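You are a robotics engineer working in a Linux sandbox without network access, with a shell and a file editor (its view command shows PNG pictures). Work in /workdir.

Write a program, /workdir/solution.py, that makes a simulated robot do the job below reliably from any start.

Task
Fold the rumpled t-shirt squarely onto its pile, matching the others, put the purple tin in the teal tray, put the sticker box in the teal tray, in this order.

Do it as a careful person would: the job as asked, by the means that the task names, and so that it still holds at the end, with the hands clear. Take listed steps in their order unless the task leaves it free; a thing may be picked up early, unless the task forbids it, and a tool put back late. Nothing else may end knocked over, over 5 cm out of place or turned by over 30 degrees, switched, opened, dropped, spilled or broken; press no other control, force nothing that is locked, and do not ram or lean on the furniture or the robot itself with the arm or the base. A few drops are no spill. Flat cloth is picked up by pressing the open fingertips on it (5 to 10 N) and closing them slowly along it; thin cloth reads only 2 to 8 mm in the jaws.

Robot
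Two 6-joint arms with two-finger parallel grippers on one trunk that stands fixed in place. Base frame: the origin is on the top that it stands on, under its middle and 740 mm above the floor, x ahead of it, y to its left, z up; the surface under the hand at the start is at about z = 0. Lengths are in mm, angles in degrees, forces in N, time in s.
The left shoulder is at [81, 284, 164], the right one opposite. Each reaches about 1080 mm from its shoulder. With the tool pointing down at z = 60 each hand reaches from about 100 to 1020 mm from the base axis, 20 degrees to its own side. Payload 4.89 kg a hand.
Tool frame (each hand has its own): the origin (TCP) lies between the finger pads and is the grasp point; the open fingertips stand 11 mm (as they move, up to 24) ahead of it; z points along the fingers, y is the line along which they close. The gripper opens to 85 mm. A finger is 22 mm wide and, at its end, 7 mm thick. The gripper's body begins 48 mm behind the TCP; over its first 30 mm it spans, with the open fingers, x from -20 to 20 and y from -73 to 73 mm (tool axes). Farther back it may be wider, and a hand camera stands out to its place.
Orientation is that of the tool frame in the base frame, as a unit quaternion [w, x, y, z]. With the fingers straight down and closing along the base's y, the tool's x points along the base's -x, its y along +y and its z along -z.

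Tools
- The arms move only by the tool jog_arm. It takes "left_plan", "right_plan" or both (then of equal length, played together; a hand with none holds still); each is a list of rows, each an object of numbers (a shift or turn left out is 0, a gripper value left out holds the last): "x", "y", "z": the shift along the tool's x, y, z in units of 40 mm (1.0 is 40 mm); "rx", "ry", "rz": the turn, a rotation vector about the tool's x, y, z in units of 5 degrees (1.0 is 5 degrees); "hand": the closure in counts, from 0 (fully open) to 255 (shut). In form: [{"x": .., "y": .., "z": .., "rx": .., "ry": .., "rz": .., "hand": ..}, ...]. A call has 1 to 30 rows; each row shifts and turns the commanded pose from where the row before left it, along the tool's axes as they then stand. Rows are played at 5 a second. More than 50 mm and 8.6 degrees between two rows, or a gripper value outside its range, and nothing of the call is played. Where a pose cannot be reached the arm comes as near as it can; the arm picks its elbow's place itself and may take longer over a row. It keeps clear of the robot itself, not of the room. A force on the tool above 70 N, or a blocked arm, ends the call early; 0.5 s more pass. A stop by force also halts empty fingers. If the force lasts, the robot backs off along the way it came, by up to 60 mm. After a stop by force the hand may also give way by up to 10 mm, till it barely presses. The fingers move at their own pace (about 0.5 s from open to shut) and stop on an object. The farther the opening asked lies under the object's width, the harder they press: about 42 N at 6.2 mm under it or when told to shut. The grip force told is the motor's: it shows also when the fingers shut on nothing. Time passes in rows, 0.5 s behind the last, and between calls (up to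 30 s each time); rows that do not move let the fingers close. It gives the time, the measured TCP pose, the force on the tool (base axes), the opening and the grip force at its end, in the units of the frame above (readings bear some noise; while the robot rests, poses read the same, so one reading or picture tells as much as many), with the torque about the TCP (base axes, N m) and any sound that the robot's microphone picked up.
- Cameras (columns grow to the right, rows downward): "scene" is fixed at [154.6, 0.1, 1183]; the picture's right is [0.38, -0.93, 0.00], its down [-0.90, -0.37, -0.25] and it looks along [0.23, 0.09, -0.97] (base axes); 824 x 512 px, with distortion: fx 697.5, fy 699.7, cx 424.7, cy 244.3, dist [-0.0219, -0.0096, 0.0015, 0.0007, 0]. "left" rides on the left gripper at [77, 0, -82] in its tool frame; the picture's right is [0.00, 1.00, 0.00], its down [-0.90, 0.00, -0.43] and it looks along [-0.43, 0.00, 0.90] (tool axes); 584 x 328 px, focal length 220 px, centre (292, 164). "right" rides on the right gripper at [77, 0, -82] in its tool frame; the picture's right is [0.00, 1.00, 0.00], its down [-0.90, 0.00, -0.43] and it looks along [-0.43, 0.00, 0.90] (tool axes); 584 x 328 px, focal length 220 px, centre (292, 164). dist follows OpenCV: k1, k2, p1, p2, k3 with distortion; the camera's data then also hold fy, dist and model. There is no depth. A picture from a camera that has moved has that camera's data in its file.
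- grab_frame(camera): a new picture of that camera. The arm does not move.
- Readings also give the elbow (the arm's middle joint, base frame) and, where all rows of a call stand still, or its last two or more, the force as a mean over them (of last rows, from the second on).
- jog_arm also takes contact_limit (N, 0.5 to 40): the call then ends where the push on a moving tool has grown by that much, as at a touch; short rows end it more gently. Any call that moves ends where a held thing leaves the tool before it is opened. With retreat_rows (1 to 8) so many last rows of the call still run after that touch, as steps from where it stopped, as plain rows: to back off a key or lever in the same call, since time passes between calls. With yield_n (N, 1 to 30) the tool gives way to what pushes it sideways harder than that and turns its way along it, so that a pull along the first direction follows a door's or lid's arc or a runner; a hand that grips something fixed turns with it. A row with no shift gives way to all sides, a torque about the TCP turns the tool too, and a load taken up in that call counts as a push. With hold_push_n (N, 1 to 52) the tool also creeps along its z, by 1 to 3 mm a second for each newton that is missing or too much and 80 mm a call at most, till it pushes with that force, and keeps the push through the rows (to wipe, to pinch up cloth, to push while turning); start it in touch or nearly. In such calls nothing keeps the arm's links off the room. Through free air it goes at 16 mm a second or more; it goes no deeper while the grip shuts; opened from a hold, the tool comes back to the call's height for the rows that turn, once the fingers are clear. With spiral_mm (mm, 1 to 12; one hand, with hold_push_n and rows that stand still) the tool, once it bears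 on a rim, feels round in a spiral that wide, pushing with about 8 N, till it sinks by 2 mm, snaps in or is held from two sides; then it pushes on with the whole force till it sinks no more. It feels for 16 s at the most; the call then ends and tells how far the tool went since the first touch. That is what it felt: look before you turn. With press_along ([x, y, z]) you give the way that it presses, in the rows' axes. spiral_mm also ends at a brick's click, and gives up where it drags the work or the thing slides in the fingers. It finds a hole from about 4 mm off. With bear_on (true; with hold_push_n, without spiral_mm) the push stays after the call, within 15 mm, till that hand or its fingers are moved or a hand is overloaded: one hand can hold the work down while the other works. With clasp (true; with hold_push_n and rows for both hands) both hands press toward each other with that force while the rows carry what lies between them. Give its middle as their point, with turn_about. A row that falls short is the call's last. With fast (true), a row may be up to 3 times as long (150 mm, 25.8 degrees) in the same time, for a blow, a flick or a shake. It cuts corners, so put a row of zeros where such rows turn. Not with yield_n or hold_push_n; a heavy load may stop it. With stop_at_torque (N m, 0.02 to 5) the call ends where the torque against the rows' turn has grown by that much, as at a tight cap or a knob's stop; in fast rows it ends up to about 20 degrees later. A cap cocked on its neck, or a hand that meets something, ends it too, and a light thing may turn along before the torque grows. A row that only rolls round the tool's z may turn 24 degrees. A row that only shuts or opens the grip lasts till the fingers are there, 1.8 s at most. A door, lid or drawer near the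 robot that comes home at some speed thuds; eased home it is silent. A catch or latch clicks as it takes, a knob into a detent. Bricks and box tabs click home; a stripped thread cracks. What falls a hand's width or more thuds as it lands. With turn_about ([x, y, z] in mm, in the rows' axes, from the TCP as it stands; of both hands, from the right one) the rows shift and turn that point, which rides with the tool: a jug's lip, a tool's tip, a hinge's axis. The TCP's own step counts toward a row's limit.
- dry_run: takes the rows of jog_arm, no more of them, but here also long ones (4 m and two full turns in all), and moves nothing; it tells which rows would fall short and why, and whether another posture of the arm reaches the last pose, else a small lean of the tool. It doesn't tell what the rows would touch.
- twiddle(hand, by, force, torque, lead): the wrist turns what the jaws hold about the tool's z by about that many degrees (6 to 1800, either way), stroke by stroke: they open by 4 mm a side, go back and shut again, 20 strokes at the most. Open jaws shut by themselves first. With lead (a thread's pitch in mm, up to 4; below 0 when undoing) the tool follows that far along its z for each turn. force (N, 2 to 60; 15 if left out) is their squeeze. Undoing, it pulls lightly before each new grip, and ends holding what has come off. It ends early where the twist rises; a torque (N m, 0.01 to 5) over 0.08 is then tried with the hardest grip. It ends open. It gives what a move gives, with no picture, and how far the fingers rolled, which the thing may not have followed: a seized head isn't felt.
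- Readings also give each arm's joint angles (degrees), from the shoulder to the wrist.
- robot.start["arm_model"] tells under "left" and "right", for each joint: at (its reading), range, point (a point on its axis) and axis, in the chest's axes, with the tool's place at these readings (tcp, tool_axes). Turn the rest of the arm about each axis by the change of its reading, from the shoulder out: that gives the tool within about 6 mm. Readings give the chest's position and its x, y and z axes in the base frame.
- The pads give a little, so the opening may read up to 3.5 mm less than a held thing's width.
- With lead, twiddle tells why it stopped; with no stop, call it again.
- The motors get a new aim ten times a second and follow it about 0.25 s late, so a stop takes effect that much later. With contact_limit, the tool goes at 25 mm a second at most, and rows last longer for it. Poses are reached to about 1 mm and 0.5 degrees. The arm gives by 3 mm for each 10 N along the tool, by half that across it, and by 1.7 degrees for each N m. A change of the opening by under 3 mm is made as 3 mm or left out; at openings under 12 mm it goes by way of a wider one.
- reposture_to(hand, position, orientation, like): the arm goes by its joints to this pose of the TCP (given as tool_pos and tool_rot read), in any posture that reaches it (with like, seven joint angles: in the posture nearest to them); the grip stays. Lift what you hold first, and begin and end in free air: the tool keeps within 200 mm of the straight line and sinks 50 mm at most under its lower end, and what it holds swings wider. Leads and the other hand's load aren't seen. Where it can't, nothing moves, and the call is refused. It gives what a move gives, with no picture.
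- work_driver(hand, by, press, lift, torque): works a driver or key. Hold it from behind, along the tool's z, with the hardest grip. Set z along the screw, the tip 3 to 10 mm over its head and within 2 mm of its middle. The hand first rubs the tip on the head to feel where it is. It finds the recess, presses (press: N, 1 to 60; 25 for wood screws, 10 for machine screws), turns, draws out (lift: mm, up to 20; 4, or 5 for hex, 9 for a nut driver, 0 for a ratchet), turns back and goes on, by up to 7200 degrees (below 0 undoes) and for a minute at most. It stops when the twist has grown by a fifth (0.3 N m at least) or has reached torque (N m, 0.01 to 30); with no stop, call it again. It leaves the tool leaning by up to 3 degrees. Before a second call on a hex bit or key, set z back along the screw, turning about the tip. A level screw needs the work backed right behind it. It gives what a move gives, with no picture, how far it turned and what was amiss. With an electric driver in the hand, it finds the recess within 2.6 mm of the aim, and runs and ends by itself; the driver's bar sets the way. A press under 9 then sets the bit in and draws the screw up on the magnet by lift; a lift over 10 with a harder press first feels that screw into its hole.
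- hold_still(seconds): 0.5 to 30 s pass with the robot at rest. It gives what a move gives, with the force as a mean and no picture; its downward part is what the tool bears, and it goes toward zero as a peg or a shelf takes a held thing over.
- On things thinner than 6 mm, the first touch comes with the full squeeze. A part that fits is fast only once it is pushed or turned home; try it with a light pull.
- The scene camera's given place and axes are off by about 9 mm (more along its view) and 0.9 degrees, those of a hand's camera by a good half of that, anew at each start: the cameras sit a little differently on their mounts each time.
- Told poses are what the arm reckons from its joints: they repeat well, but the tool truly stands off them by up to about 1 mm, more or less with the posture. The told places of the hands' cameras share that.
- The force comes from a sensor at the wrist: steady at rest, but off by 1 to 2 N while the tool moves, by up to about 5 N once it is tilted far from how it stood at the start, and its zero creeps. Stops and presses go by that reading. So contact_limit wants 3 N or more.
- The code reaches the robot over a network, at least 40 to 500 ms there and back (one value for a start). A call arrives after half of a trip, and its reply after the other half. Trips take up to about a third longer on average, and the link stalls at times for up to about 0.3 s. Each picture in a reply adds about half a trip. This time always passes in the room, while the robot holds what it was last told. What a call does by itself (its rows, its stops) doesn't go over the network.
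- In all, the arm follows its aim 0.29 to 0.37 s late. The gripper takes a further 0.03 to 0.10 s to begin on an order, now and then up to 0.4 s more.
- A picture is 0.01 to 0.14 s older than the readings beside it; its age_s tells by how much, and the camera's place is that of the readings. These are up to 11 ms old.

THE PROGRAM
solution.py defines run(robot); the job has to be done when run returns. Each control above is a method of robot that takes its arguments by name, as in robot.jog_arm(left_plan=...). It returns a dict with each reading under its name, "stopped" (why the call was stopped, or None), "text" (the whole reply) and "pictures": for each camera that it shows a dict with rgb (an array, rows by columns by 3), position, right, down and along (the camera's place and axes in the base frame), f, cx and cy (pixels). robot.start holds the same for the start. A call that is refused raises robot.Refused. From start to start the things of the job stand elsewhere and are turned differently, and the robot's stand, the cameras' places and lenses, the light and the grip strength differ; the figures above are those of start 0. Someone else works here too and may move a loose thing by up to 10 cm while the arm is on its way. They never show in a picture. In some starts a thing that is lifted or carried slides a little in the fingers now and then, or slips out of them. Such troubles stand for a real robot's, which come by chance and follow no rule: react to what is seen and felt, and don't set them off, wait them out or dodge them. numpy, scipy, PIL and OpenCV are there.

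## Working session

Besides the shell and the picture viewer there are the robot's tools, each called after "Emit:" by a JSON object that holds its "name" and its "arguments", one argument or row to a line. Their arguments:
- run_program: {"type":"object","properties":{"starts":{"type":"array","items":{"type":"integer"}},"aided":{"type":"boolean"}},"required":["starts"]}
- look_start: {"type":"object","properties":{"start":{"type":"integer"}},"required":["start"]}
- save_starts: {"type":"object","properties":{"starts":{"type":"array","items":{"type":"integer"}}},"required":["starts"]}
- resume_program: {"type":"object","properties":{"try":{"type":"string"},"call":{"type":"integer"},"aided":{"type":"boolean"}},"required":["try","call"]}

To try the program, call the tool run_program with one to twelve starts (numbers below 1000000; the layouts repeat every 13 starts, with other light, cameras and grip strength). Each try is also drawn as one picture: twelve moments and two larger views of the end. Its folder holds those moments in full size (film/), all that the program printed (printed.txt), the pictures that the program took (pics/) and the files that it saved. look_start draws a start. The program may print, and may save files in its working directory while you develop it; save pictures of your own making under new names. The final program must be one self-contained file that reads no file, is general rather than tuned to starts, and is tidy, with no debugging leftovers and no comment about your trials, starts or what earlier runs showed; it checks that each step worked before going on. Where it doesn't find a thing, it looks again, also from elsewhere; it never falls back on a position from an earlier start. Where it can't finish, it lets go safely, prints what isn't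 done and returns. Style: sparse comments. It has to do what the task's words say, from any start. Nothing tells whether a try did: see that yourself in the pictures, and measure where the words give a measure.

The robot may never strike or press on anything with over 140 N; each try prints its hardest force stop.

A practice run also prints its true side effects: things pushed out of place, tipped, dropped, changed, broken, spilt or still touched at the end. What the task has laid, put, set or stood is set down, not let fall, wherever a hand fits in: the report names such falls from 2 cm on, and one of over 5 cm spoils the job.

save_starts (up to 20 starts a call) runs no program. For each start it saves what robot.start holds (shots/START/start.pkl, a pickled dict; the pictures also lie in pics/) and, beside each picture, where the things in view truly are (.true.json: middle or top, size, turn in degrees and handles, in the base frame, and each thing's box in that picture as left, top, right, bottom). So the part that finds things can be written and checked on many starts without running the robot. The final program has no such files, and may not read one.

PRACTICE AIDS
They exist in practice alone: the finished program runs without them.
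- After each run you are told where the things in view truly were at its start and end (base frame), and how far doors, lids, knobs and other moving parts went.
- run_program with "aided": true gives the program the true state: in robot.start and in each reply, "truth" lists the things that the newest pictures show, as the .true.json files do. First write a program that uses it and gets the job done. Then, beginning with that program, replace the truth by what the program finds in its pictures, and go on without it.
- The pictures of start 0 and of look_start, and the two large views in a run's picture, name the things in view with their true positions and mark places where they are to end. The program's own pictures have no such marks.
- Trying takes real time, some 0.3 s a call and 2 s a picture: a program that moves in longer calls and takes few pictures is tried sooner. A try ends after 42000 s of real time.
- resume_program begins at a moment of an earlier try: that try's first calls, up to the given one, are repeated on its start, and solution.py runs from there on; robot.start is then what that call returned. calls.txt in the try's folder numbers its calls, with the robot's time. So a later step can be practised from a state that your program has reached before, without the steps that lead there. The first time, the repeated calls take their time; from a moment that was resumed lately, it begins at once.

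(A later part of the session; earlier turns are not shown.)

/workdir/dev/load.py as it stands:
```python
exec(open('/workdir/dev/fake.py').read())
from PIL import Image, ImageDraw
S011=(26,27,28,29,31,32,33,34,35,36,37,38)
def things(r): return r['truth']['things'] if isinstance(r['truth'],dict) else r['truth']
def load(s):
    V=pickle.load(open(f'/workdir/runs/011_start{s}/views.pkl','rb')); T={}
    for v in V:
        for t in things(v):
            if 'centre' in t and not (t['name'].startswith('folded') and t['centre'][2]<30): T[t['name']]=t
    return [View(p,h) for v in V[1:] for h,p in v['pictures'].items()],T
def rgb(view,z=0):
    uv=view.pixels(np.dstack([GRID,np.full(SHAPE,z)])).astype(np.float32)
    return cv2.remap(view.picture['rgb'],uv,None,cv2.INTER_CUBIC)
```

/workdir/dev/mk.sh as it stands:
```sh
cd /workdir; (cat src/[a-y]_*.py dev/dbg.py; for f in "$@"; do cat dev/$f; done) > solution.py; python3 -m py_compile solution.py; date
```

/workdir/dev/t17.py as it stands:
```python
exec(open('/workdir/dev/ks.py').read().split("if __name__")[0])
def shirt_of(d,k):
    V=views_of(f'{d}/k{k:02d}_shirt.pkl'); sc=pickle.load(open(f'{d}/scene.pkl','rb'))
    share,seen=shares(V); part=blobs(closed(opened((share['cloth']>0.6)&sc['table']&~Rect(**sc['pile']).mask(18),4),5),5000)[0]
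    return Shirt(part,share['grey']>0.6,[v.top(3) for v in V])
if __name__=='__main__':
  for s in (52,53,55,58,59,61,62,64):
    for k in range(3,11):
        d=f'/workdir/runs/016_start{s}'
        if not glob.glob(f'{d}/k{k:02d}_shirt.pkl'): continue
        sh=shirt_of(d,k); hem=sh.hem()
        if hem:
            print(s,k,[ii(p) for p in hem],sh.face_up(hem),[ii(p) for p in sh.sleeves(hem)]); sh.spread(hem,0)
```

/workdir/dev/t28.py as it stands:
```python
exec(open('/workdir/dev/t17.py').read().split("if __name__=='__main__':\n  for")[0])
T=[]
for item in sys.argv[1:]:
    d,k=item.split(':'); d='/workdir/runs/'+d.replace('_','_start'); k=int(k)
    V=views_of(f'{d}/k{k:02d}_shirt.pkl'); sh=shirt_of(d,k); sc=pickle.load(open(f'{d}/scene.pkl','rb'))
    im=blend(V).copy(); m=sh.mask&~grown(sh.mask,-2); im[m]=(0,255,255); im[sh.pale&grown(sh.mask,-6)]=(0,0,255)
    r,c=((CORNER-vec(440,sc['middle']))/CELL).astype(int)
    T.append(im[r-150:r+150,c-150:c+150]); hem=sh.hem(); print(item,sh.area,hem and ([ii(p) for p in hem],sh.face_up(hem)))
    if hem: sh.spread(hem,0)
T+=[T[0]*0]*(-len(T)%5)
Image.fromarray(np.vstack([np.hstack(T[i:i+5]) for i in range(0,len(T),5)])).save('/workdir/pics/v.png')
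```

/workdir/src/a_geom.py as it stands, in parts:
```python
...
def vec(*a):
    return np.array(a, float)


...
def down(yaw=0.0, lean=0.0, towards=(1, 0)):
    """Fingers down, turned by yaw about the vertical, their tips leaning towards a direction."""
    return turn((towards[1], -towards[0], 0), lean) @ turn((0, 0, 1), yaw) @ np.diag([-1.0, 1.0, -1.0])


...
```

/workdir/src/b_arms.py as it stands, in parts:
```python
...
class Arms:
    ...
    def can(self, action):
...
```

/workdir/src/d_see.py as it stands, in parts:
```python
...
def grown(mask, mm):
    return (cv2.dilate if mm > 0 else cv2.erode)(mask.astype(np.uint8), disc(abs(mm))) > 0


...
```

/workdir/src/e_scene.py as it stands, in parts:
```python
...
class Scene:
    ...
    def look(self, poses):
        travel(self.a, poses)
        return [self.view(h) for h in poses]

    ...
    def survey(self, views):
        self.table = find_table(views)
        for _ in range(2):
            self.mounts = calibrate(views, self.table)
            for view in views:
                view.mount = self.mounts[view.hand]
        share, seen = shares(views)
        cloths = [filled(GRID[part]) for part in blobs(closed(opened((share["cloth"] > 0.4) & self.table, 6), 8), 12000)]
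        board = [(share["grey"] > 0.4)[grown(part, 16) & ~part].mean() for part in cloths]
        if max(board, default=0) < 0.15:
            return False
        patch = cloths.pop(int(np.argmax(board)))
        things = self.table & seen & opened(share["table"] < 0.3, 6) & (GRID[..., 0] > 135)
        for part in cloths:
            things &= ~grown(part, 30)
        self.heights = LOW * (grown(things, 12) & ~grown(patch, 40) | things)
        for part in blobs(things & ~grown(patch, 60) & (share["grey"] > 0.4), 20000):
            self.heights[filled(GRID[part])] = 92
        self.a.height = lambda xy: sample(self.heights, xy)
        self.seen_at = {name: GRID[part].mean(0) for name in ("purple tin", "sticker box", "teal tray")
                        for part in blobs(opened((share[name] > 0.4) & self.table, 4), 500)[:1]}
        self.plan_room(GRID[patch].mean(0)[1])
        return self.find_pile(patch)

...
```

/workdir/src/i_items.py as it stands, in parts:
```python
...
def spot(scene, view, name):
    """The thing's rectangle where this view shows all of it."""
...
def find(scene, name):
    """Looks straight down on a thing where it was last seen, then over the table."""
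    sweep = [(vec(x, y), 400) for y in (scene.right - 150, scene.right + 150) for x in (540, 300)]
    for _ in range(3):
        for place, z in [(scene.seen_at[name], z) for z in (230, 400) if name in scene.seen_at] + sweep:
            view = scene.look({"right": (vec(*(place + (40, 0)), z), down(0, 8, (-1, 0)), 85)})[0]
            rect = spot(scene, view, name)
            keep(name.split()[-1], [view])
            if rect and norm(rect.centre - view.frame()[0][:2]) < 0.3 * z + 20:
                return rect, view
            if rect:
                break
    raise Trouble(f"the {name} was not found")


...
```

View /workdir/pics/v.png

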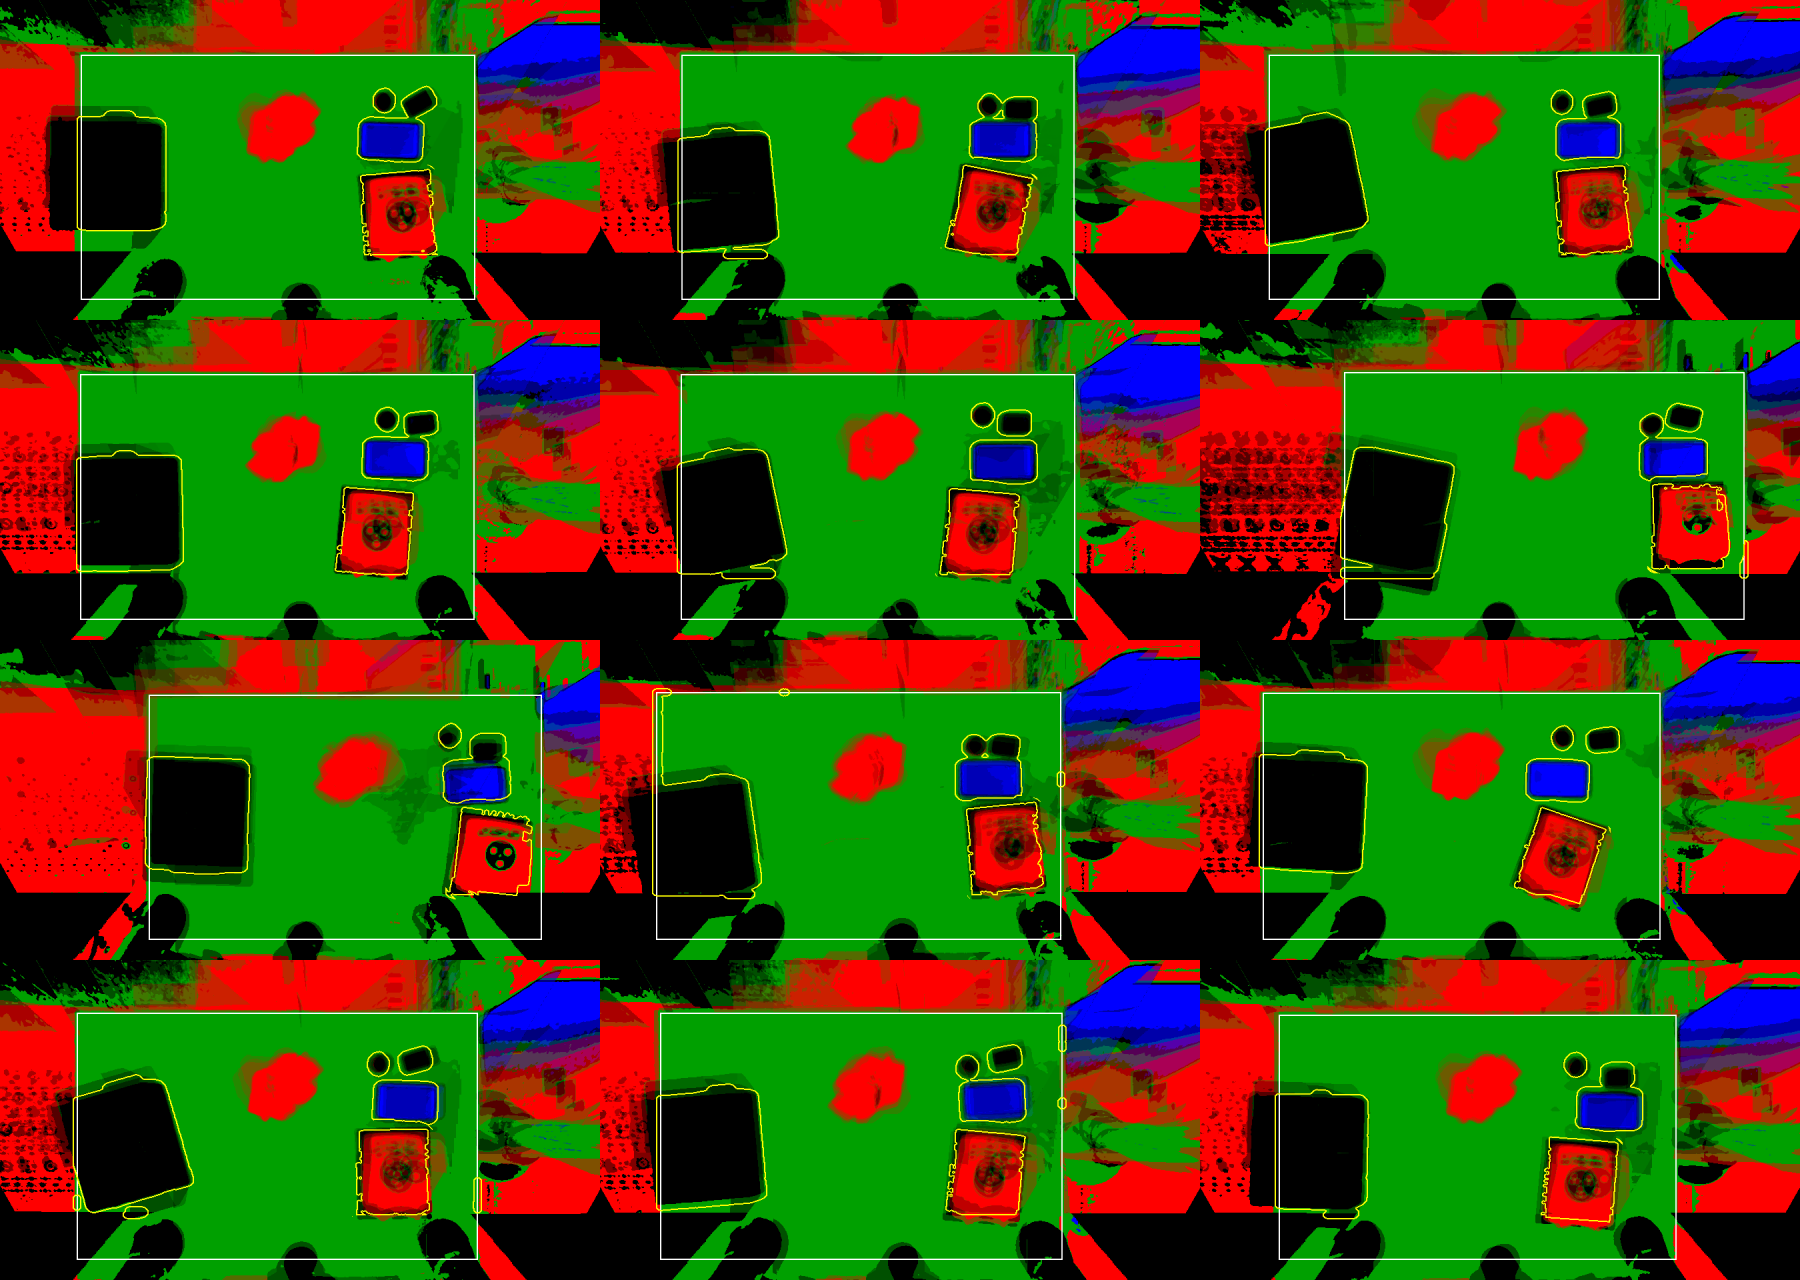

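```bash
cd /workdir; python3 - <<'EOF'
p='src/e_scene.py'; s=open(p).read()
s=s.replace('things = self.table & seen &','things = grown(self.table, -10) & seen &')
open(p,'w').write(s)
EOF
ls runs/020_start78 runs/016_start59 | tr '\n' ' '; python3 dev/t28.py 020_78:3 020_78:7 020_78:11 016_59:5 020_78:5 020_78:9 020_80:6 020_82:6 020_84:6 020_85:6 020_86:6 020_87:6 020_88:6 020_89:6 020_79:6
```

```text
runs/016_start59: calls.txt film film.png k01_pile.pkl k02_shirt.pkl k03_shirt.pkl k04_shirt.pkl k05_shirt.pkl k06_shirt.pkl k07_shirt.pkl k08_shirt.pkl k09_shirt.pkl k10_stacked.pkl k11_tray.pkl k12_tin.pkl k13_over.pkl k14_tray.pkl k15_tin.pkl k16_tray.pkl k17_tin.pkl k18_box.pkl k19_over.pkl k20_tray.pkl k21_tin.pkl k22_box.pkl log.txt pics printed.txt scene.pkl solution.py  runs/020_start78: calls.txt film film.png k01_pile.pkl k02_shirt.pkl k03_shirt.pkl k04_shirt.pkl k05_shirt.pkl k06_shirt.pkl k07_shirt.pkl k08_shirt.pkl k09_shirt.pkl k10_shirt.pkl k11_shirt.pkl k12_shirt.pkl log.txt pics printed.txt scene.pkl solution.py 020_78:3 35672.0 None
020_78:7 106580.0 ([[341, 182], [635, 122]], np.False_)
spread [488, 152] -108.3 L 315 W 300 neck -37 full 0.993 sleeves 197 creased 0.166 slack 0
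020_78:11 138412.0 ([[241, -126], [234, 190]], np.False_)
spread [238, 32] 4.3 L 430 W 317 neck 23 full 1.0 sleeves 173 creased 0.015 slack 0
016_59:5 115340.0 ([[559, -237], [257, -232]], np.True_)
spread [408, -234] 89.0 L 330 W 302 neck 0 full 1.0 sleeves 234 creased 0.171 slack 0
020_78:5 117308.0 ([[278, 151], [580, 211]], np.False_)
spread [429, 181] -78.7 L 341 W 308 neck 0 full 1.0 sleeves 227 creased 0.188 slack 0
020_78:9 109412.0 None
020_80:6 45152.0 None
020_82:6 59824.0 None
020_84:6 48956.0 None
020_85:6 138828.0 ([[226, -264], [226, 46]], np.False_)
spread [226, -109] -0.5 L 436 W 311 neck -4 full 1.0 sleeves 199 creased 0.0 slack 0
020_86:6 146020.0 ([[223, -78], [247, 226]], np.False_)
spread [235, 74] -4.2 L 439 W 305 neck 2 full 1.0 sleeves 236 creased 0.102 slack 0
020_87:6 93604.0 ([[289, 278], [576, 317]], np.False_)
spread [433, 297] -82.3 L 298 W 289 neck 0 full 0.988 sleeves 164 creased 0.327 slack 0
020_88:6 131188.0 ([[573, -117], [255, -110]], np.True_)
spread [414, -114] 88.7 L 419 W 318 neck 0 full 0.998 sleeves 180 creased 0.1 slack 0
020_89:6 137924.0 ([[230, -93], [230, 210]], np.False_)
spread [230, 59] 1.3 L 434 W 303 neck 10 full 0.998 sleeves 209 creased 0.021 slack 0
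020_79:6 142288.0 ([[220, -102], [215, 205]], np.False_)
spread [217, 51] 1.3 L 436 W 308 neck 3 full 0.995 sleeves 211 creased 0.0 slack 0
```

View /workdir/pics/v.png

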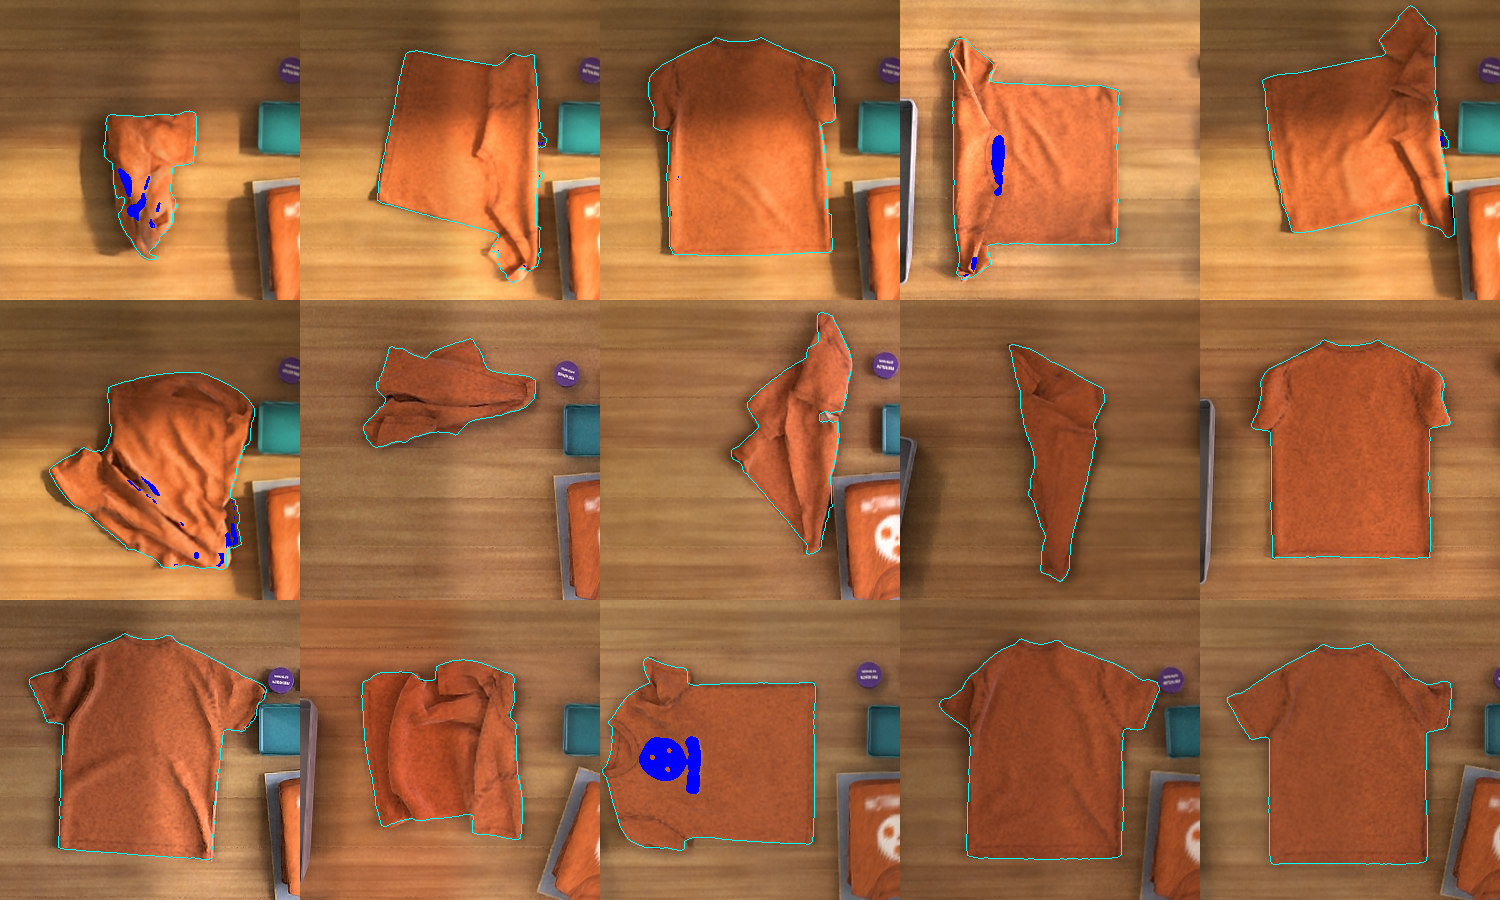

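```bash
cd /workdir; (timeout 570 python3 dev/t11.py 26,27,28,29,31,32 > /tmp/r1.txt 2>&1 &) ; timeout 570 python3 dev/t11.py 33,34,35,36,37,38 > /tmp/r2.txt 2>&1; sleep 5; cat /tmp/r1.txt /tmp/r2.txt | cut -c1-400
```

```text
26 0 lane -168.0 400.0 middle 38.0 38.0 {'purple tin': [601, -253], 'sticker box': [595, -360], 'teal tray': [483, -275]}
   hem wrong: ok (30 no, 2s) [[277, -72], [563, -72]] 
27 1 lane -120.0 362.0 middle 52.0 52.0 {'purple tin': [585, -267], 'sticker box': [574, -360], 'teal tray': [481, -311]}
   hem wrong: ok (30 no, 3s) [[277, -58], [563, -58]] 
28 2 lane -150.0 394.0 middle 56.0 56.0 {'purple tin': [595, -187], 'sticker box': [586, -303], 'teal tray': [481, -269]}
   hem wrong: ok (30 no, 3s) [[277, -54], [563, -54]] 
   fold-1: ok (5 no, 1s)  
   bigfold-1: ok (9 no, 2s)  
29 3 lane -102.0 348.0 middle 70.0 70.0 {'purple tin': [603, -262], 'sticker box': [591, -366], 'teal tray': [485, -290]}
   hem wrong: ok (30 no, 3s) [[277, -40], [563, -40]] 
31 5 lane -118.0 338.0 middle 54.0 54.0 {'purple tin': [617, -246], 'sticker box': [592, -343], 'teal tray': [477, -313]}
   hem wrong: ok (30 no, 2s) [[277, -56], [563, -56]] 
32 6 lane -414.0 136.0 middle -129.0 -129.0 {'purple tin': [585, -453], 'sticker box': [608, -554], 'teal tray': [483, -521]}
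   ends: ok (4 no, 1s) [[654, 41], [186, 41]] 
   side1,200: ok (22 no, 2s) [[654, 41], [186, 41]] 
   side1,650: ok (22 no, 2s) [[654, 41], [186, 41]] 
   side-1,200: ok (22 no, 2s) [[654, 41], [186, 41]] 
   side-1,650: ok (22 no, 2s) [[654, 41], [186, 41]] 
   hem-1,0: ok (30 no, 2s) [[563, -20], [277, -18]] 
   hem wrong: ok (30 no, 3s) [[563, -18], [277, -20]] 
   sleeves: ok (22 no, 3s) [[654, 41], [186, 41]] 
33 7 lane -412.0 148.0 middle -117.0 -117.0 {'purple tin': [614, -447], 'sticker box': [582, -563], 'teal tray': [482, -532]}
   hem wrong: ok (30 no, 3s) [[563, -6], [277, -8]] 
34 8 lane -162.0 414.0 middle 44.0 44.0 {'purple tin': [582, -224], 'sticker box': [580, -311], 'teal tray': [484, -266]}
   hem wrong: ok (30 no, 4s) [[277, -66], [563, -66]] 
   bigfold-1: ok (9 no, 2s)  
35 9 lane -40.0 396.0 middle 132.0 132.0 {'purple tin': [608, -188], 'sticker box': [601, -313], 'teal tray': [480, -173]}
   ends: ok (4 no, 1s) [[186, 10], [654, 10]] 
   side1,200: ok (22 no, 2s) [[186, 10], [654, 10]] 
   side1,650: ok (22 no, 2s) [[186, 10], [654, 10]] 
   hem1,0: ok (30 no, 3s) [[277, 21], [563, 23]] 
   side-1,200: ok (22 no, 3s) [[186, 11], [654, 9]] 
   side-1,650: ok (22 no, 3s) [[186, 10], [654, 10]] 
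   hem wrong: ok (30 no, 3s) [[277, 23], [563, 21]] 
   sleeves: ok (22 no, 3s) [[186, 10], [654, 10]] 
36 10 lane -164.0 318.0 middle 8.0 8.0 {'purple tin': [590, -235], 'sticker box': [602, -351], 'teal tray': [475, -314]}
   hem-1,0: FAIL no way to reach it (27 no, 3s)  ['too near things at the fingers, left at [ 2', 'too near things at the fingers, right at [ ']
   hem-1,999: FAIL no way to reach it (27 no, 3s)  ['too near things at the fingers, left at [ 2', 'too near things at the fingers, right at [ ']
   hem wrong: ok (30 no, 3s) [[277, -102], [563, -102]] 
   fold-1: ok (5 no, 1s)  
   bigfold-1: ok (9 no, 2s)  
37 11 lane -134.0 398.0 middle 42.0 42.0 {'purple tin': [579, -201], 'sticker box': [607, -318], 'teal tray': [477, -282]}
   hem wrong: ok (30 no, 2s) [[277, -68], [563, -68]] 
   fold-1: ok (9 no, 1s)  
   bigfold-1: ok (13 no, 2s)  
38 12 lane -122.0 392.0 middle 50.0 50.0 {'purple tin': [588, -226], 'sticker box': [557, -353], 'teal tray': [455, -326]}
   hem wrong: ok (30 no, 2s) [[277, -60], [563, -60]] 
   bigfold-1: ok (5 no, 1s)  
```

```bash
cd /workdir; python3 - <<'EOF'
p='src/i_items.py'; s=open(p).read()
s=s.replace('''            view = scene.look({"right": (vec(*(place + (40, 0)), z), down(0, 8, (-1, 0)), 85)})[0]
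            rect = spot(scene, view, name)
''','''            pose = {"right": (vec(*(place + (40, 0)), z), down(0, 8, (-1, 0)), 85)}
            if not scene.a.can(partial(travel, goals=pose)):
                continue
            view = scene.look(pose)[0]
            rect = spot(scene, view, name)
''')
open(p,'w').write(s)
EOF
cat dev/e12.py; sh dev/mk.sh e12.py
```

```text
def shirt_onto_pile(scene):
    s = scene.shirt()
    trace('heap', s.centre, s.area)
    scene.heights[scene.heights <= LOW] = 0
    scene.heights[filled(s.points)] = 60
    scene.middle = s.points[:, 1].min() - 75
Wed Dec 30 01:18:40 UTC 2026
```

Emit:
{"name": "run_program", "arguments": {
  "starts": [104,105,106,107,108,109,110,111,112,113,114,116],
  "aided": true
}}

```text
start 104: the program ran to its end; ended at 111 s after 103 calls; force stops 0; side effects: none; picture: runs/021_start104/film.png
truly, at the start (base frame, mm): orange t-shirt middle [518.0, 59.0, 32.0], its own corners (two of the hem, then the upper outer ends) [[439.0, 55.0, 1.0], [511.0, 64.0, 1.0], [567.0, -39.0, 1.0], [463.0, 136.0, 1.0]], the middle of its top edge [602.0, 37.0, 5.0], 20% lying open; purple tin middle [596.0, -245.0, 9.0], turned 76.0 degrees; tee tray top [482.0, -266.0, 4.0], turned 88.0 degrees; sticker box middle [592.0, -350.0, 10.0], turned 119.0 degrees; teal tray middle [482.0, -266.0, 11.0], turned 88.0 degrees; shirt basket middle [378.0, 538.0, 45.0], turned 180.0 degrees; folded orange t-shirt middle [259.0, -294.0, 43.0], turned 96.0 degrees
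truly, at the end (base frame, mm): orange t-shirt middle [518.0, 59.0, 32.0], its own corners (two of the hem, then the upper outer ends) [[439.0, 55.0, 1.0], [511.0, 64.0, 1.0], [567.0, -39.0, 1.0], [463.0, 136.0, 1.0]], the middle of its top edge [602.0, 37.0, 5.0], 20% lying open; purple tin middle [481.0, -222.0, 13.0], turned 77.0 degrees; tee tray top [482.0, -266.0, 4.0], turned 88.0 degrees; sticker box middle [481.0, -304.0, 14.0], turned 92.0 degrees; teal tray middle [482.0, -266.0, 11.0], turned 88.0 degrees; folded orange t-shirt middle [259.0, -294.0, 43.0], turned 96.0 degrees; folded orange t-shirt middle [257.0, -289.0, 22.0], turned 93.0 degrees; shirt board middle [260.0, -289.0, 6.0], turned 95.0 degrees

start 105: the program ran to its end; ended at 175 s after 130 calls; force stops 0; side effects: none; picture: runs/021_start105/film.png
truly, at the start (base frame, mm): orange t-shirt middle [512.0, 41.0, 32.0], its own corners (two of the hem, then the upper outer ends) [[591.0, 45.0, 1.0], [519.0, 36.0, 1.0], [463.0, 139.0, 1.0], [567.0, -36.0, 1.0]], the middle of its top edge [428.0, 63.0, 5.0], 20% lying open; purple tin middle [583.0, -261.0, 9.0], turned 79.0 degrees; tee tray top [482.0, -303.0, 4.0], turned 90.0 degrees; sticker box middle [574.0, -354.0, 10.0], turned 89.0 degrees; teal tray middle [482.0, -303.0, 11.0], turned 90.0 degrees; folded orange t-shirt middle [264.0, -269.0, 43.0], turned 81.0 degrees; folded orange t-shirt middle [267.0, -256.0, 22.0], turned 78.0 degrees
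truly, at the end (base frame, mm): orange t-shirt middle [512.0, 41.0, 32.0], its own corners (two of the hem, then the upper outer ends) [[591.0, 45.0, 1.0], [519.0, 36.0, 1.0], [463.0, 139.0, 1.0], [567.0, -36.0, 1.0]], the middle of its top edge [428.0, 63.0, 5.0], 20% lying open; purple tin middle [481.0, -258.0, 13.0], turned 124.0 degrees; tee tray top [482.0, -303.0, 4.0], turned 90.0 degrees; sticker box middle [481.0, -341.0, 14.0], turned 90.0 degrees; teal tray middle [482.0, -303.0, 11.0], turned 90.0 degrees; folded orange t-shirt middle [264.0, -269.0, 43.0], turned 81.0 degrees; folded orange t-shirt middle [267.0, -256.0, 22.0], turned 78.0 degrees; shirt board middle [266.0, -264.0, 6.0], turned 79.0 degrees

start 106: the program ran to its end; ended at 119 s after 103 calls; force stops 0; side effects: none; picture: runs/021_start106/film.png
truly, at the start (base frame, mm): orange t-shirt middle [518.0, 109.0, 32.0], its own corners (two of the hem, then the upper outer ends) [[439.0, 105.0, 1.0], [511.0, 114.0, 1.0], [567.0, 11.0, 1.0], [463.0, 186.0, 1.0]], the middle of its top edge [602.0, 87.0, 5.0], 20% lying open; purple tin middle [590.0, -181.0, 9.0], turned 72.0 degrees; tee tray top [480.0, -260.0, 4.0], turned 90.0 degrees; sticker box middle [581.0, -296.0, 10.0], turned 102.0 degrees; teal tray middle [480.0, -260.0, 11.0], turned 90.0 degrees; shirt basket middle [356.0, 553.0, 45.0], turned -169.0 degrees; folded orange t-shirt middle [270.0, -281.0, 43.0], turned 96.0 degrees; folded orange t-shirt middle [268.0, -276.0, 22.0], turned 93.0 degrees
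truly, at the end (base frame, mm): orange t-shirt middle [518.0, 109.0, 32.0], its own corners (two of the hem, then the upper outer ends) [[439.0, 105.0, 1.0], [511.0, 114.0, 1.0], [567.0, 11.0, 1.0], [463.0, 186.0, 1.0]], the middle of its top edge [602.0, 87.0, 5.0], 20% lying open; purple tin middle [481.0, -215.0, 13.0], turned 72.0 degrees; tee tray top [480.0, -260.0, 4.0], turned 90.0 degrees; sticker box middle [481.0, -298.0, 14.0], turned 90.0 degrees; teal tray middle [480.0, -260.0, 11.0], turned 90.0 degrees; folded orange t-shirt middle [270.0, -281.0, 43.0], turned 96.0 degrees; folded orange t-shirt middle [268.0, -276.0, 22.0], turned 93.0 degrees; shirt board middle [271.0, -276.0, 6.0], turned 95.0 degrees

start 107: the program ran to its end; ended at 148 s after 103 calls; force stops 0; side effects: none; picture: runs/021_start107/film.png
truly, at the start (base frame, mm): orange t-shirt middle [512.0, 41.0, 32.0], its own corners (two of the hem, then the upper outer ends) [[591.0, 45.0, 1.0], [519.0, 36.0, 1.0], [463.0, 139.0, 1.0], [567.0, -36.0, 1.0]], the middle of its top edge [428.0, 63.0, 5.0], 20% lying open; purple tin middle [598.0, -255.0, 9.0], turned 102.0 degrees; tee tray top [483.0, -280.0, 4.0], turned 89.0 degrees; sticker box middle [587.0, -357.0, 10.0], turned 95.0 degrees; teal tray middle [483.0, -280.0, 11.0], turned 89.0 degrees; folded orange t-shirt middle [264.0, -226.0, 43.0], turned 86.0 degrees; folded orange t-shirt middle [266.0, -214.0, 22.0], turned 84.0 degrees; shirt board middle [265.0, -221.0, 6.0], turned 85.0 degrees; shirt basket middle [329.0, 488.0, 45.0], turned -179.0 degrees
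truly, at the end (base frame, mm): orange t-shirt middle [512.0, 41.0, 32.0], its own corners (two of the hem, then the upper outer ends) [[591.0, 45.0, 1.0], [519.0, 36.0, 1.0], [463.0, 139.0, 1.0], [567.0, -36.0, 1.0]], the middle of its top edge [428.0, 63.0, 5.0], 20% lying open; purple tin middle [484.0, -237.0, 13.0], turned 102.0 degrees; tee tray top [483.0, -280.0, 4.0], turned 89.0 degrees; sticker box middle [482.0, -316.0, 14.0], turned 90.0 degrees; teal tray middle [483.0, -280.0, 11.0], turned 89.0 degrees; folded orange t-shirt middle [264.0, -226.0, 43.0], turned 86.0 degrees; folded orange t-shirt middle [266.0, -214.0, 22.0], turned 84.0 degrees; shirt board middle [265.0, -221.0, 6.0], turned 85.0 degrees

start 108: the program ran to its end; ended at 118 s after 103 calls; force stops 0; side effects: none; picture: runs/021_start108/film.png
truly, at the start (base frame, mm): orange t-shirt middle [518.0, 59.0, 32.0], its own corners (two of the hem, then the upper outer ends) [[439.0, 55.0, 1.0], [511.0, 64.0, 1.0], [567.0, -39.0, 1.0], [463.0, 136.0, 1.0]], the middle of its top edge [602.0, 37.0, 5.0], 20% lying open; purple tin middle [606.0, -232.0, 9.0], turned 83.0 degrees; tee tray top [480.0, -310.0, 4.0], turned 90.0 degrees; sticker box middle [573.0, -350.0, 10.0], turned 90.0 degrees; teal tray middle [480.0, -310.0, 11.0], turned 90.0 degrees; shirt basket middle [386.0, 534.0, 45.0], turned -179.0 degrees; folded orange t-shirt middle [267.0, -251.0, 43.0], turned 96.0 degrees; folded orange t-shirt middle [265.0, -246.0, 22.0], turned 93.0 degrees; shirt board middle [268.0, -245.0, 6.0], turned 95.0 degrees
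truly, at the end (base frame, mm): orange t-shirt middle [518.0, 59.0, 32.0], its own corners (two of the hem, then the upper outer ends) [[439.0, 55.0, 1.0], [511.0, 64.0, 1.0], [567.0, -39.0, 1.0], [463.0, 136.0, 1.0]], the middle of its top edge [602.0, 37.0, 5.0], 20% lying open; purple tin middle [481.0, -268.0, 13.0], turned 83.0 degrees; tee tray top [480.0, -310.0, 4.0], turned 90.0 degrees; sticker box middle [481.0, -349.0, 14.0], turned 90.0 degrees; teal tray middle [480.0, -310.0, 11.0], turned 90.0 degrees; folded orange t-shirt middle [267.0, -251.0, 43.0], turned 96.0 degrees; folded orange t-shirt middle [265.0, -246.0, 22.0], turned 93.0 degrees; shirt board middle [268.0, -245.0, 6.0], turned 95.0 degrees

start 109: the program ran to its end; ended at 104 s after 103 calls; force stops 0; side effects: none; picture: runs/021_start109/film.png
truly, at the start (base frame, mm): orange t-shirt middle [518.0, 59.0, 32.0], its own corners (two of the hem, then the upper outer ends) [[439.0, 55.0, 1.0], [511.0, 64.0, 1.0], [567.0, -39.0, 1.0], [463.0, 136.0, 1.0]], the middle of its top edge [602.0, 37.0, 5.0], 20% lying open; purple tin middle [610.0, -241.0, 9.0], turned 86.0 degrees; tee tray top [474.0, -305.0, 4.0], turned 90.0 degrees; sticker box middle [587.0, -339.0, 10.0], turned 89.0 degrees; teal tray middle [474.0, -305.0, 11.0], turned 90.0 degrees; folded orange t-shirt middle [260.0, -241.0, 43.0], turned 86.0 degrees; folded orange t-shirt middle [262.0, -229.0, 22.0], turned 83.0 degrees; shirt board middle [261.0, -236.0, 6.0], turned 85.0 degrees; shirt basket middle [327.0, 500.0, 45.0], turned -168.0 degrees
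truly, at the end (base frame, mm): orange t-shirt middle [518.0, 59.0, 32.0], its own corners (two of the hem, then the upper outer ends) [[439.0, 55.0, 1.0], [511.0, 64.0, 1.0], [567.0, -39.0, 1.0], [463.0, 136.0, 1.0]], the middle of its top edge [602.0, 37.0, 5.0], 20% lying open; purple tin middle [474.0, -261.0, 13.0], turned 85.0 degrees; tee tray top [474.0, -305.0, 4.0], turned 91.0 degrees; sticker box middle [475.0, -343.0, 14.0], turned 89.0 degrees; teal tray middle [474.0, -305.0, 11.0], turned 91.0 degrees; folded orange t-shirt middle [260.0, -241.0, 43.0], turned 86.0 degrees; folded orange t-shirt middle [262.0, -229.0, 22.0], turned 83.0 degrees; shirt board middle [261.0, -236.0, 6.0], turned 85.0 degrees

start 110: the program ran to its end; ended at 109 s after 105 calls; force stops 0; side effects: none; picture: runs/021_start110/film.png
truly, at the start (base frame, mm): orange t-shirt middle [518.0, -141.0, 32.0], its own corners (two of the hem, then the upper outer ends) [[439.0, -145.0, 1.0], [511.0, -136.0, 1.0], [567.0, -239.0, 1.0], [463.0, -64.0, 1.0]], the middle of its top edge [602.0, -163.0, 5.0], 20% lying open; purple tin middle [580.0, -444.0, 9.0], turned 102.0 degrees; tee tray top [480.0, -510.0, 4.0], turned 90.0 degrees; sticker box middle [604.0, -543.0, 10.0], turned 78.0 degrees; teal tray middle [480.0, -510.0, 11.0], turned 90.0 degrees; folded orange t-shirt middle [282.0, -557.0, 43.0], turned 92.0 degrees; folded orange t-shirt middle [282.0, -550.0, 22.0], turned 90.0 degrees; shirt board middle [283.0, -552.0, 6.0], turned 91.0 degrees
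truly, at the end (base frame, mm): orange t-shirt middle [518.0, -141.0, 32.0], its own corners (two of the hem, then the upper outer ends) [[439.0, -145.0, 1.0], [511.0, -136.0, 1.0], [567.0, -239.0, 1.0], [463.0, -64.0, 1.0]], the middle of its top edge [602.0, -163.0, 5.0], 20% lying open; purple tin middle [479.0, -465.0, 13.0], turned 148.0 degrees; tee tray top [480.0, -510.0, 4.0], turned 90.0 degrees; sticker box middle [479.0, -547.0, 14.0], turned 90.0 degrees; teal tray middle [480.0, -510.0, 11.0], turned 90.0 degrees; folded orange t-shirt middle [282.0, -557.0, 43.0], turned 92.0 degrees; folded orange t-shirt middle [282.0, -550.0, 22.0], turned 90.0 degrees; shirt board middle [283.0, -552.0, 6.0], turned 91.0 degrees; shirt basket middle [333.0, 297.0, 45.0], turned 169.0 degrees

start 111: the program ran to its end; ended at 122 s after 103 calls; force stops 0; side effects: none; picture: runs/021_start111/film.png
truly, at the start (base frame, mm): orange t-shirt middle [512.0, -159.0, 32.0], its own corners (two of the hem, then the upper outer ends) [[591.0, -154.0, 1.0], [519.0, -163.0, 1.0], [463.0, -61.0, 1.0], [567.0, -236.0, 1.0]], the middle of its top edge [428.0, -137.0, 5.0], 20% lying open; purple tin middle [607.0, -438.0, 9.0], turned 81.0 degrees; tee tray top [476.0, -519.0, 4.0], turned 93.0 degrees; sticker box middle [576.0, -555.0, 10.0], turned 90.0 degrees; teal tray middle [476.0, -519.0, 11.0], turned 93.0 degrees; folded orange t-shirt middle [258.0, -566.0, 43.0], turned 84.0 degrees; folded orange t-shirt middle [260.0, -553.0, 22.0], turned 81.0 degrees; shirt board middle [260.0, -562.0, 6.0], turned 83.0 degrees
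truly, at the end (base frame, mm): orange t-shirt middle [512.0, -159.0, 32.0], its own corners (two of the hem, then the upper outer ends) [[591.0, -154.0, 1.0], [519.0, -163.0, 1.0], [463.0, -61.0, 1.0], [567.0, -236.0, 1.0]], the middle of its top edge [428.0, -137.0, 5.0], 20% lying open; purple tin middle [476.0, -477.0, 13.0], turned 81.0 degrees; tee tray top [476.0, -519.0, 4.0], turned 93.0 degrees; sticker box middle [481.0, -558.0, 14.0], turned 93.0 degrees; teal tray middle [476.0, -519.0, 11.0], turned 93.0 degrees; folded orange t-shirt middle [258.0, -566.0, 43.0], turned 84.0 degrees; folded orange t-shirt middle [260.0, -553.0, 22.0], turned 81.0 degrees; shirt board middle [260.0, -562.0, 6.0], turned 83.0 degrees; shirt basket middle [379.0, 293.0, 45.0], turned 178.0 degrees

start 112: the program ran to its end; ended at 142 s after 133 calls; force stops 0; side effects: none; picture: runs/021_start112/film.png
truly, at the start (base frame, mm): orange t-shirt middle [512.0, 91.0, 32.0], its own corners (two of the hem, then the upper outer ends) [[591.0, 95.0, 1.0], [519.0, 86.0, 1.0], [463.0, 189.0, 1.0], [567.0, 14.0, 1.0]], the middle of its top edge [428.0, 113.0, 5.0], 20% lying open; purple tin middle [576.0, -217.0, 9.0], turned 86.0 degrees; tee tray top [480.0, -260.0, 4.0], turned 90.0 degrees; sticker box middle [574.0, -305.0, 10.0], turned 83.0 degrees; teal tray middle [480.0, -260.0, 11.0], turned 90.0 degrees
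truly, at the end (base frame, mm): orange t-shirt middle [512.0, 91.0, 32.0], its own corners (two of the hem, then the upper outer ends) [[591.0, 95.0, 1.0], [519.0, 86.0, 1.0], [463.0, 189.0, 1.0], [567.0, 14.0, 1.0]], the middle of its top edge [428.0, 113.0, 5.0], 20% lying open; purple tin middle [478.0, -213.0, 13.0], turned 146.0 degrees; tee tray top [480.0, -260.0, 4.0], turned 90.0 degrees; sticker box middle [477.0, -296.0, 14.0], turned 90.0 degrees; teal tray middle [480.0, -260.0, 11.0], turned 90.0 degrees; folded orange t-shirt middle [275.0, -311.0, 43.0], turned 96.0 degrees; folded orange t-shirt middle [273.0, -307.0, 22.0], turned 94.0 degrees; shirt board middle [276.0, -306.0, 6.0], turned 95.0 degrees

start 113: the program ran to its end; ended at 110 s after 103 calls; force stops 0; side effects: none; picture: runs/021_start113/film.png
truly, at the start (base frame, mm): orange t-shirt middle [518.0, 109.0, 32.0], its own corners (two of the hem, then the upper outer ends) [[439.0, 105.0, 1.0], [511.0, 114.0, 1.0], [567.0, 11.0, 1.0], [463.0, 186.0, 1.0]], the middle of its top edge [602.0, 87.0, 5.0], 20% lying open; purple tin middle [602.0, -181.0, 9.0], turned 94.0 degrees; tee tray top [478.0, -168.0, 4.0], turned 88.0 degrees; sticker box middle [597.0, -303.0, 10.0], turned 96.0 degrees; teal tray middle [478.0, -168.0, 11.0], turned 88.0 degrees; shirt basket middle [377.0, 538.0, 45.0], turned 177.0 degrees; folded orange t-shirt middle [247.0, -180.0, 43.0], turned 73.0 degrees; folded orange t-shirt middle [252.0, -174.0, 22.0], turned 70.0 degrees; shirt board middle [250.0, -176.0, 6.0], turned 71.0 degrees
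truly, at the end (base frame, mm): orange t-shirt middle [518.0, 109.0, 32.0], its own corners (two of the hem, then the upper outer ends) [[439.0, 105.0, 1.0], [511.0, 114.0, 1.0], [567.0, 11.0, 1.0], [463.0, 186.0, 1.0]], the middle of its top edge [602.0, 87.0, 5.0], 20% lying open; purple tin middle [479.0, -123.0, 13.0], turned 94.0 degrees; tee tray top [479.0, -168.0, 4.0], turned 89.0 degrees; sticker box middle [477.0, -204.0, 14.0], turned 90.0 degrees; teal tray middle [479.0, -168.0, 11.0], turned 89.0 degrees; folded orange t-shirt middle [247.0, -180.0, 43.0], turned 73.0 degrees; folded orange t-shirt middle [252.0, -174.0, 22.0], turned 70.0 degrees; shirt board middle [250.0, -176.0, 6.0], turned 71.0 degrees

start 114: the program ran to its end; ended at 120 s after 103 calls; force stops 0; side effects: none; picture: runs/021_start114/film.png
truly, at the start (base frame, mm): orange t-shirt middle [518.0, 59.0, 32.0], its own corners (two of the hem, then the upper outer ends) [[439.0, 55.0, 1.0], [511.0, 64.0, 1.0], [567.0, -39.0, 1.0], [463.0, 136.0, 1.0]], the middle of its top edge [602.0, 37.0, 5.0], 20% lying open; purple tin middle [585.0, -228.0, 9.0], turned 91.0 degrees; tee tray top [473.0, -309.0, 4.0], turned 88.0 degrees; sticker box middle [597.0, -340.0, 10.0], turned 106.0 degrees; teal tray middle [473.0, -309.0, 11.0], turned 88.0 degrees; folded orange t-shirt middle [266.0, -281.0, 43.0], turned 92.0 degrees; shirt basket middle [349.0, 489.0, 45.0], turned -164.0 degrees; folded orange t-shirt middle [266.0, -273.0, 22.0], turned 90.0 degrees
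truly, at the end (base frame, mm): orange t-shirt middle [518.0, 59.0, 32.0], its own corners (two of the hem, then the upper outer ends) [[439.0, 55.0, 1.0], [511.0, 64.0, 1.0], [567.0, -39.0, 1.0], [463.0, 136.0, 1.0]], the middle of its top edge [602.0, 37.0, 5.0], 20% lying open; purple tin middle [477.0, -265.0, 13.0], turned 91.0 degrees; tee tray top [474.0, -309.0, 4.0], turned 88.0 degrees; sticker box middle [475.0, -346.0, 14.0], turned 88.0 degrees; teal tray middle [474.0, -309.0, 11.0], turned 88.0 degrees; folded orange t-shirt middle [266.0, -281.0, 43.0], turned 92.0 degrees; folded orange t-shirt middle [266.0, -273.0, 22.0], turned 90.0 degrees; shirt board middle [267.0, -276.0, 6.0], turned 91.0 degrees

start 116: the program ran to its end; ended at 120 s after 103 calls; force stops 0; side effects: none; picture: runs/021_start116/film.png
truly, at the start (base frame, mm): orange t-shirt middle [518.0, 59.0, 32.0], its own corners (two of the hem, then the upper outer ends) [[439.0, 55.0, 1.0], [511.0, 64.0, 1.0], [567.0, -39.0, 1.0], [463.0, 136.0, 1.0]], the middle of its top edge [602.0, 37.0, 5.0], 20% lying open; purple tin middle [582.0, -223.0, 9.0], turned 88.0 degrees; tee tray top [453.0, -322.0, 4.0], turned 89.0 degrees; sticker box middle [552.0, -348.0, 10.0], turned 90.0 degrees; teal tray middle [453.0, -322.0, 11.0], turned 89.0 degrees; folded orange t-shirt middle [236.0, -240.0, 43.0], turned 86.0 degrees; folded orange t-shirt middle [237.0, -228.0, 22.0], turned 84.0 degrees
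truly, at the end (base frame, mm): orange t-shirt middle [518.0, 59.0, 32.0], its own corners (two of the hem, then the upper outer ends) [[439.0, 55.0, 1.0], [511.0, 64.0, 1.0], [567.0, -39.0, 1.0], [463.0, 136.0, 1.0]], the middle of its top edge [602.0, 37.0, 5.0], 20% lying open; purple tin middle [453.0, -278.0, 13.0], turned 88.0 degrees; tee tray top [453.0, -322.0, 4.0], turned 89.0 degrees; sticker box middle [453.0, -359.0, 14.0], turned 90.0 degrees; teal tray middle [453.0, -322.0, 11.0], turned 89.0 degrees; folded orange t-shirt middle [236.0, -240.0, 43.0], turned 86.0 degrees; folded orange t-shirt middle [237.0, -228.0, 22.0], turned 84.0 degrees; shirt board middle [237.0, -235.0, 6.0], turned 85.0 degrees
```

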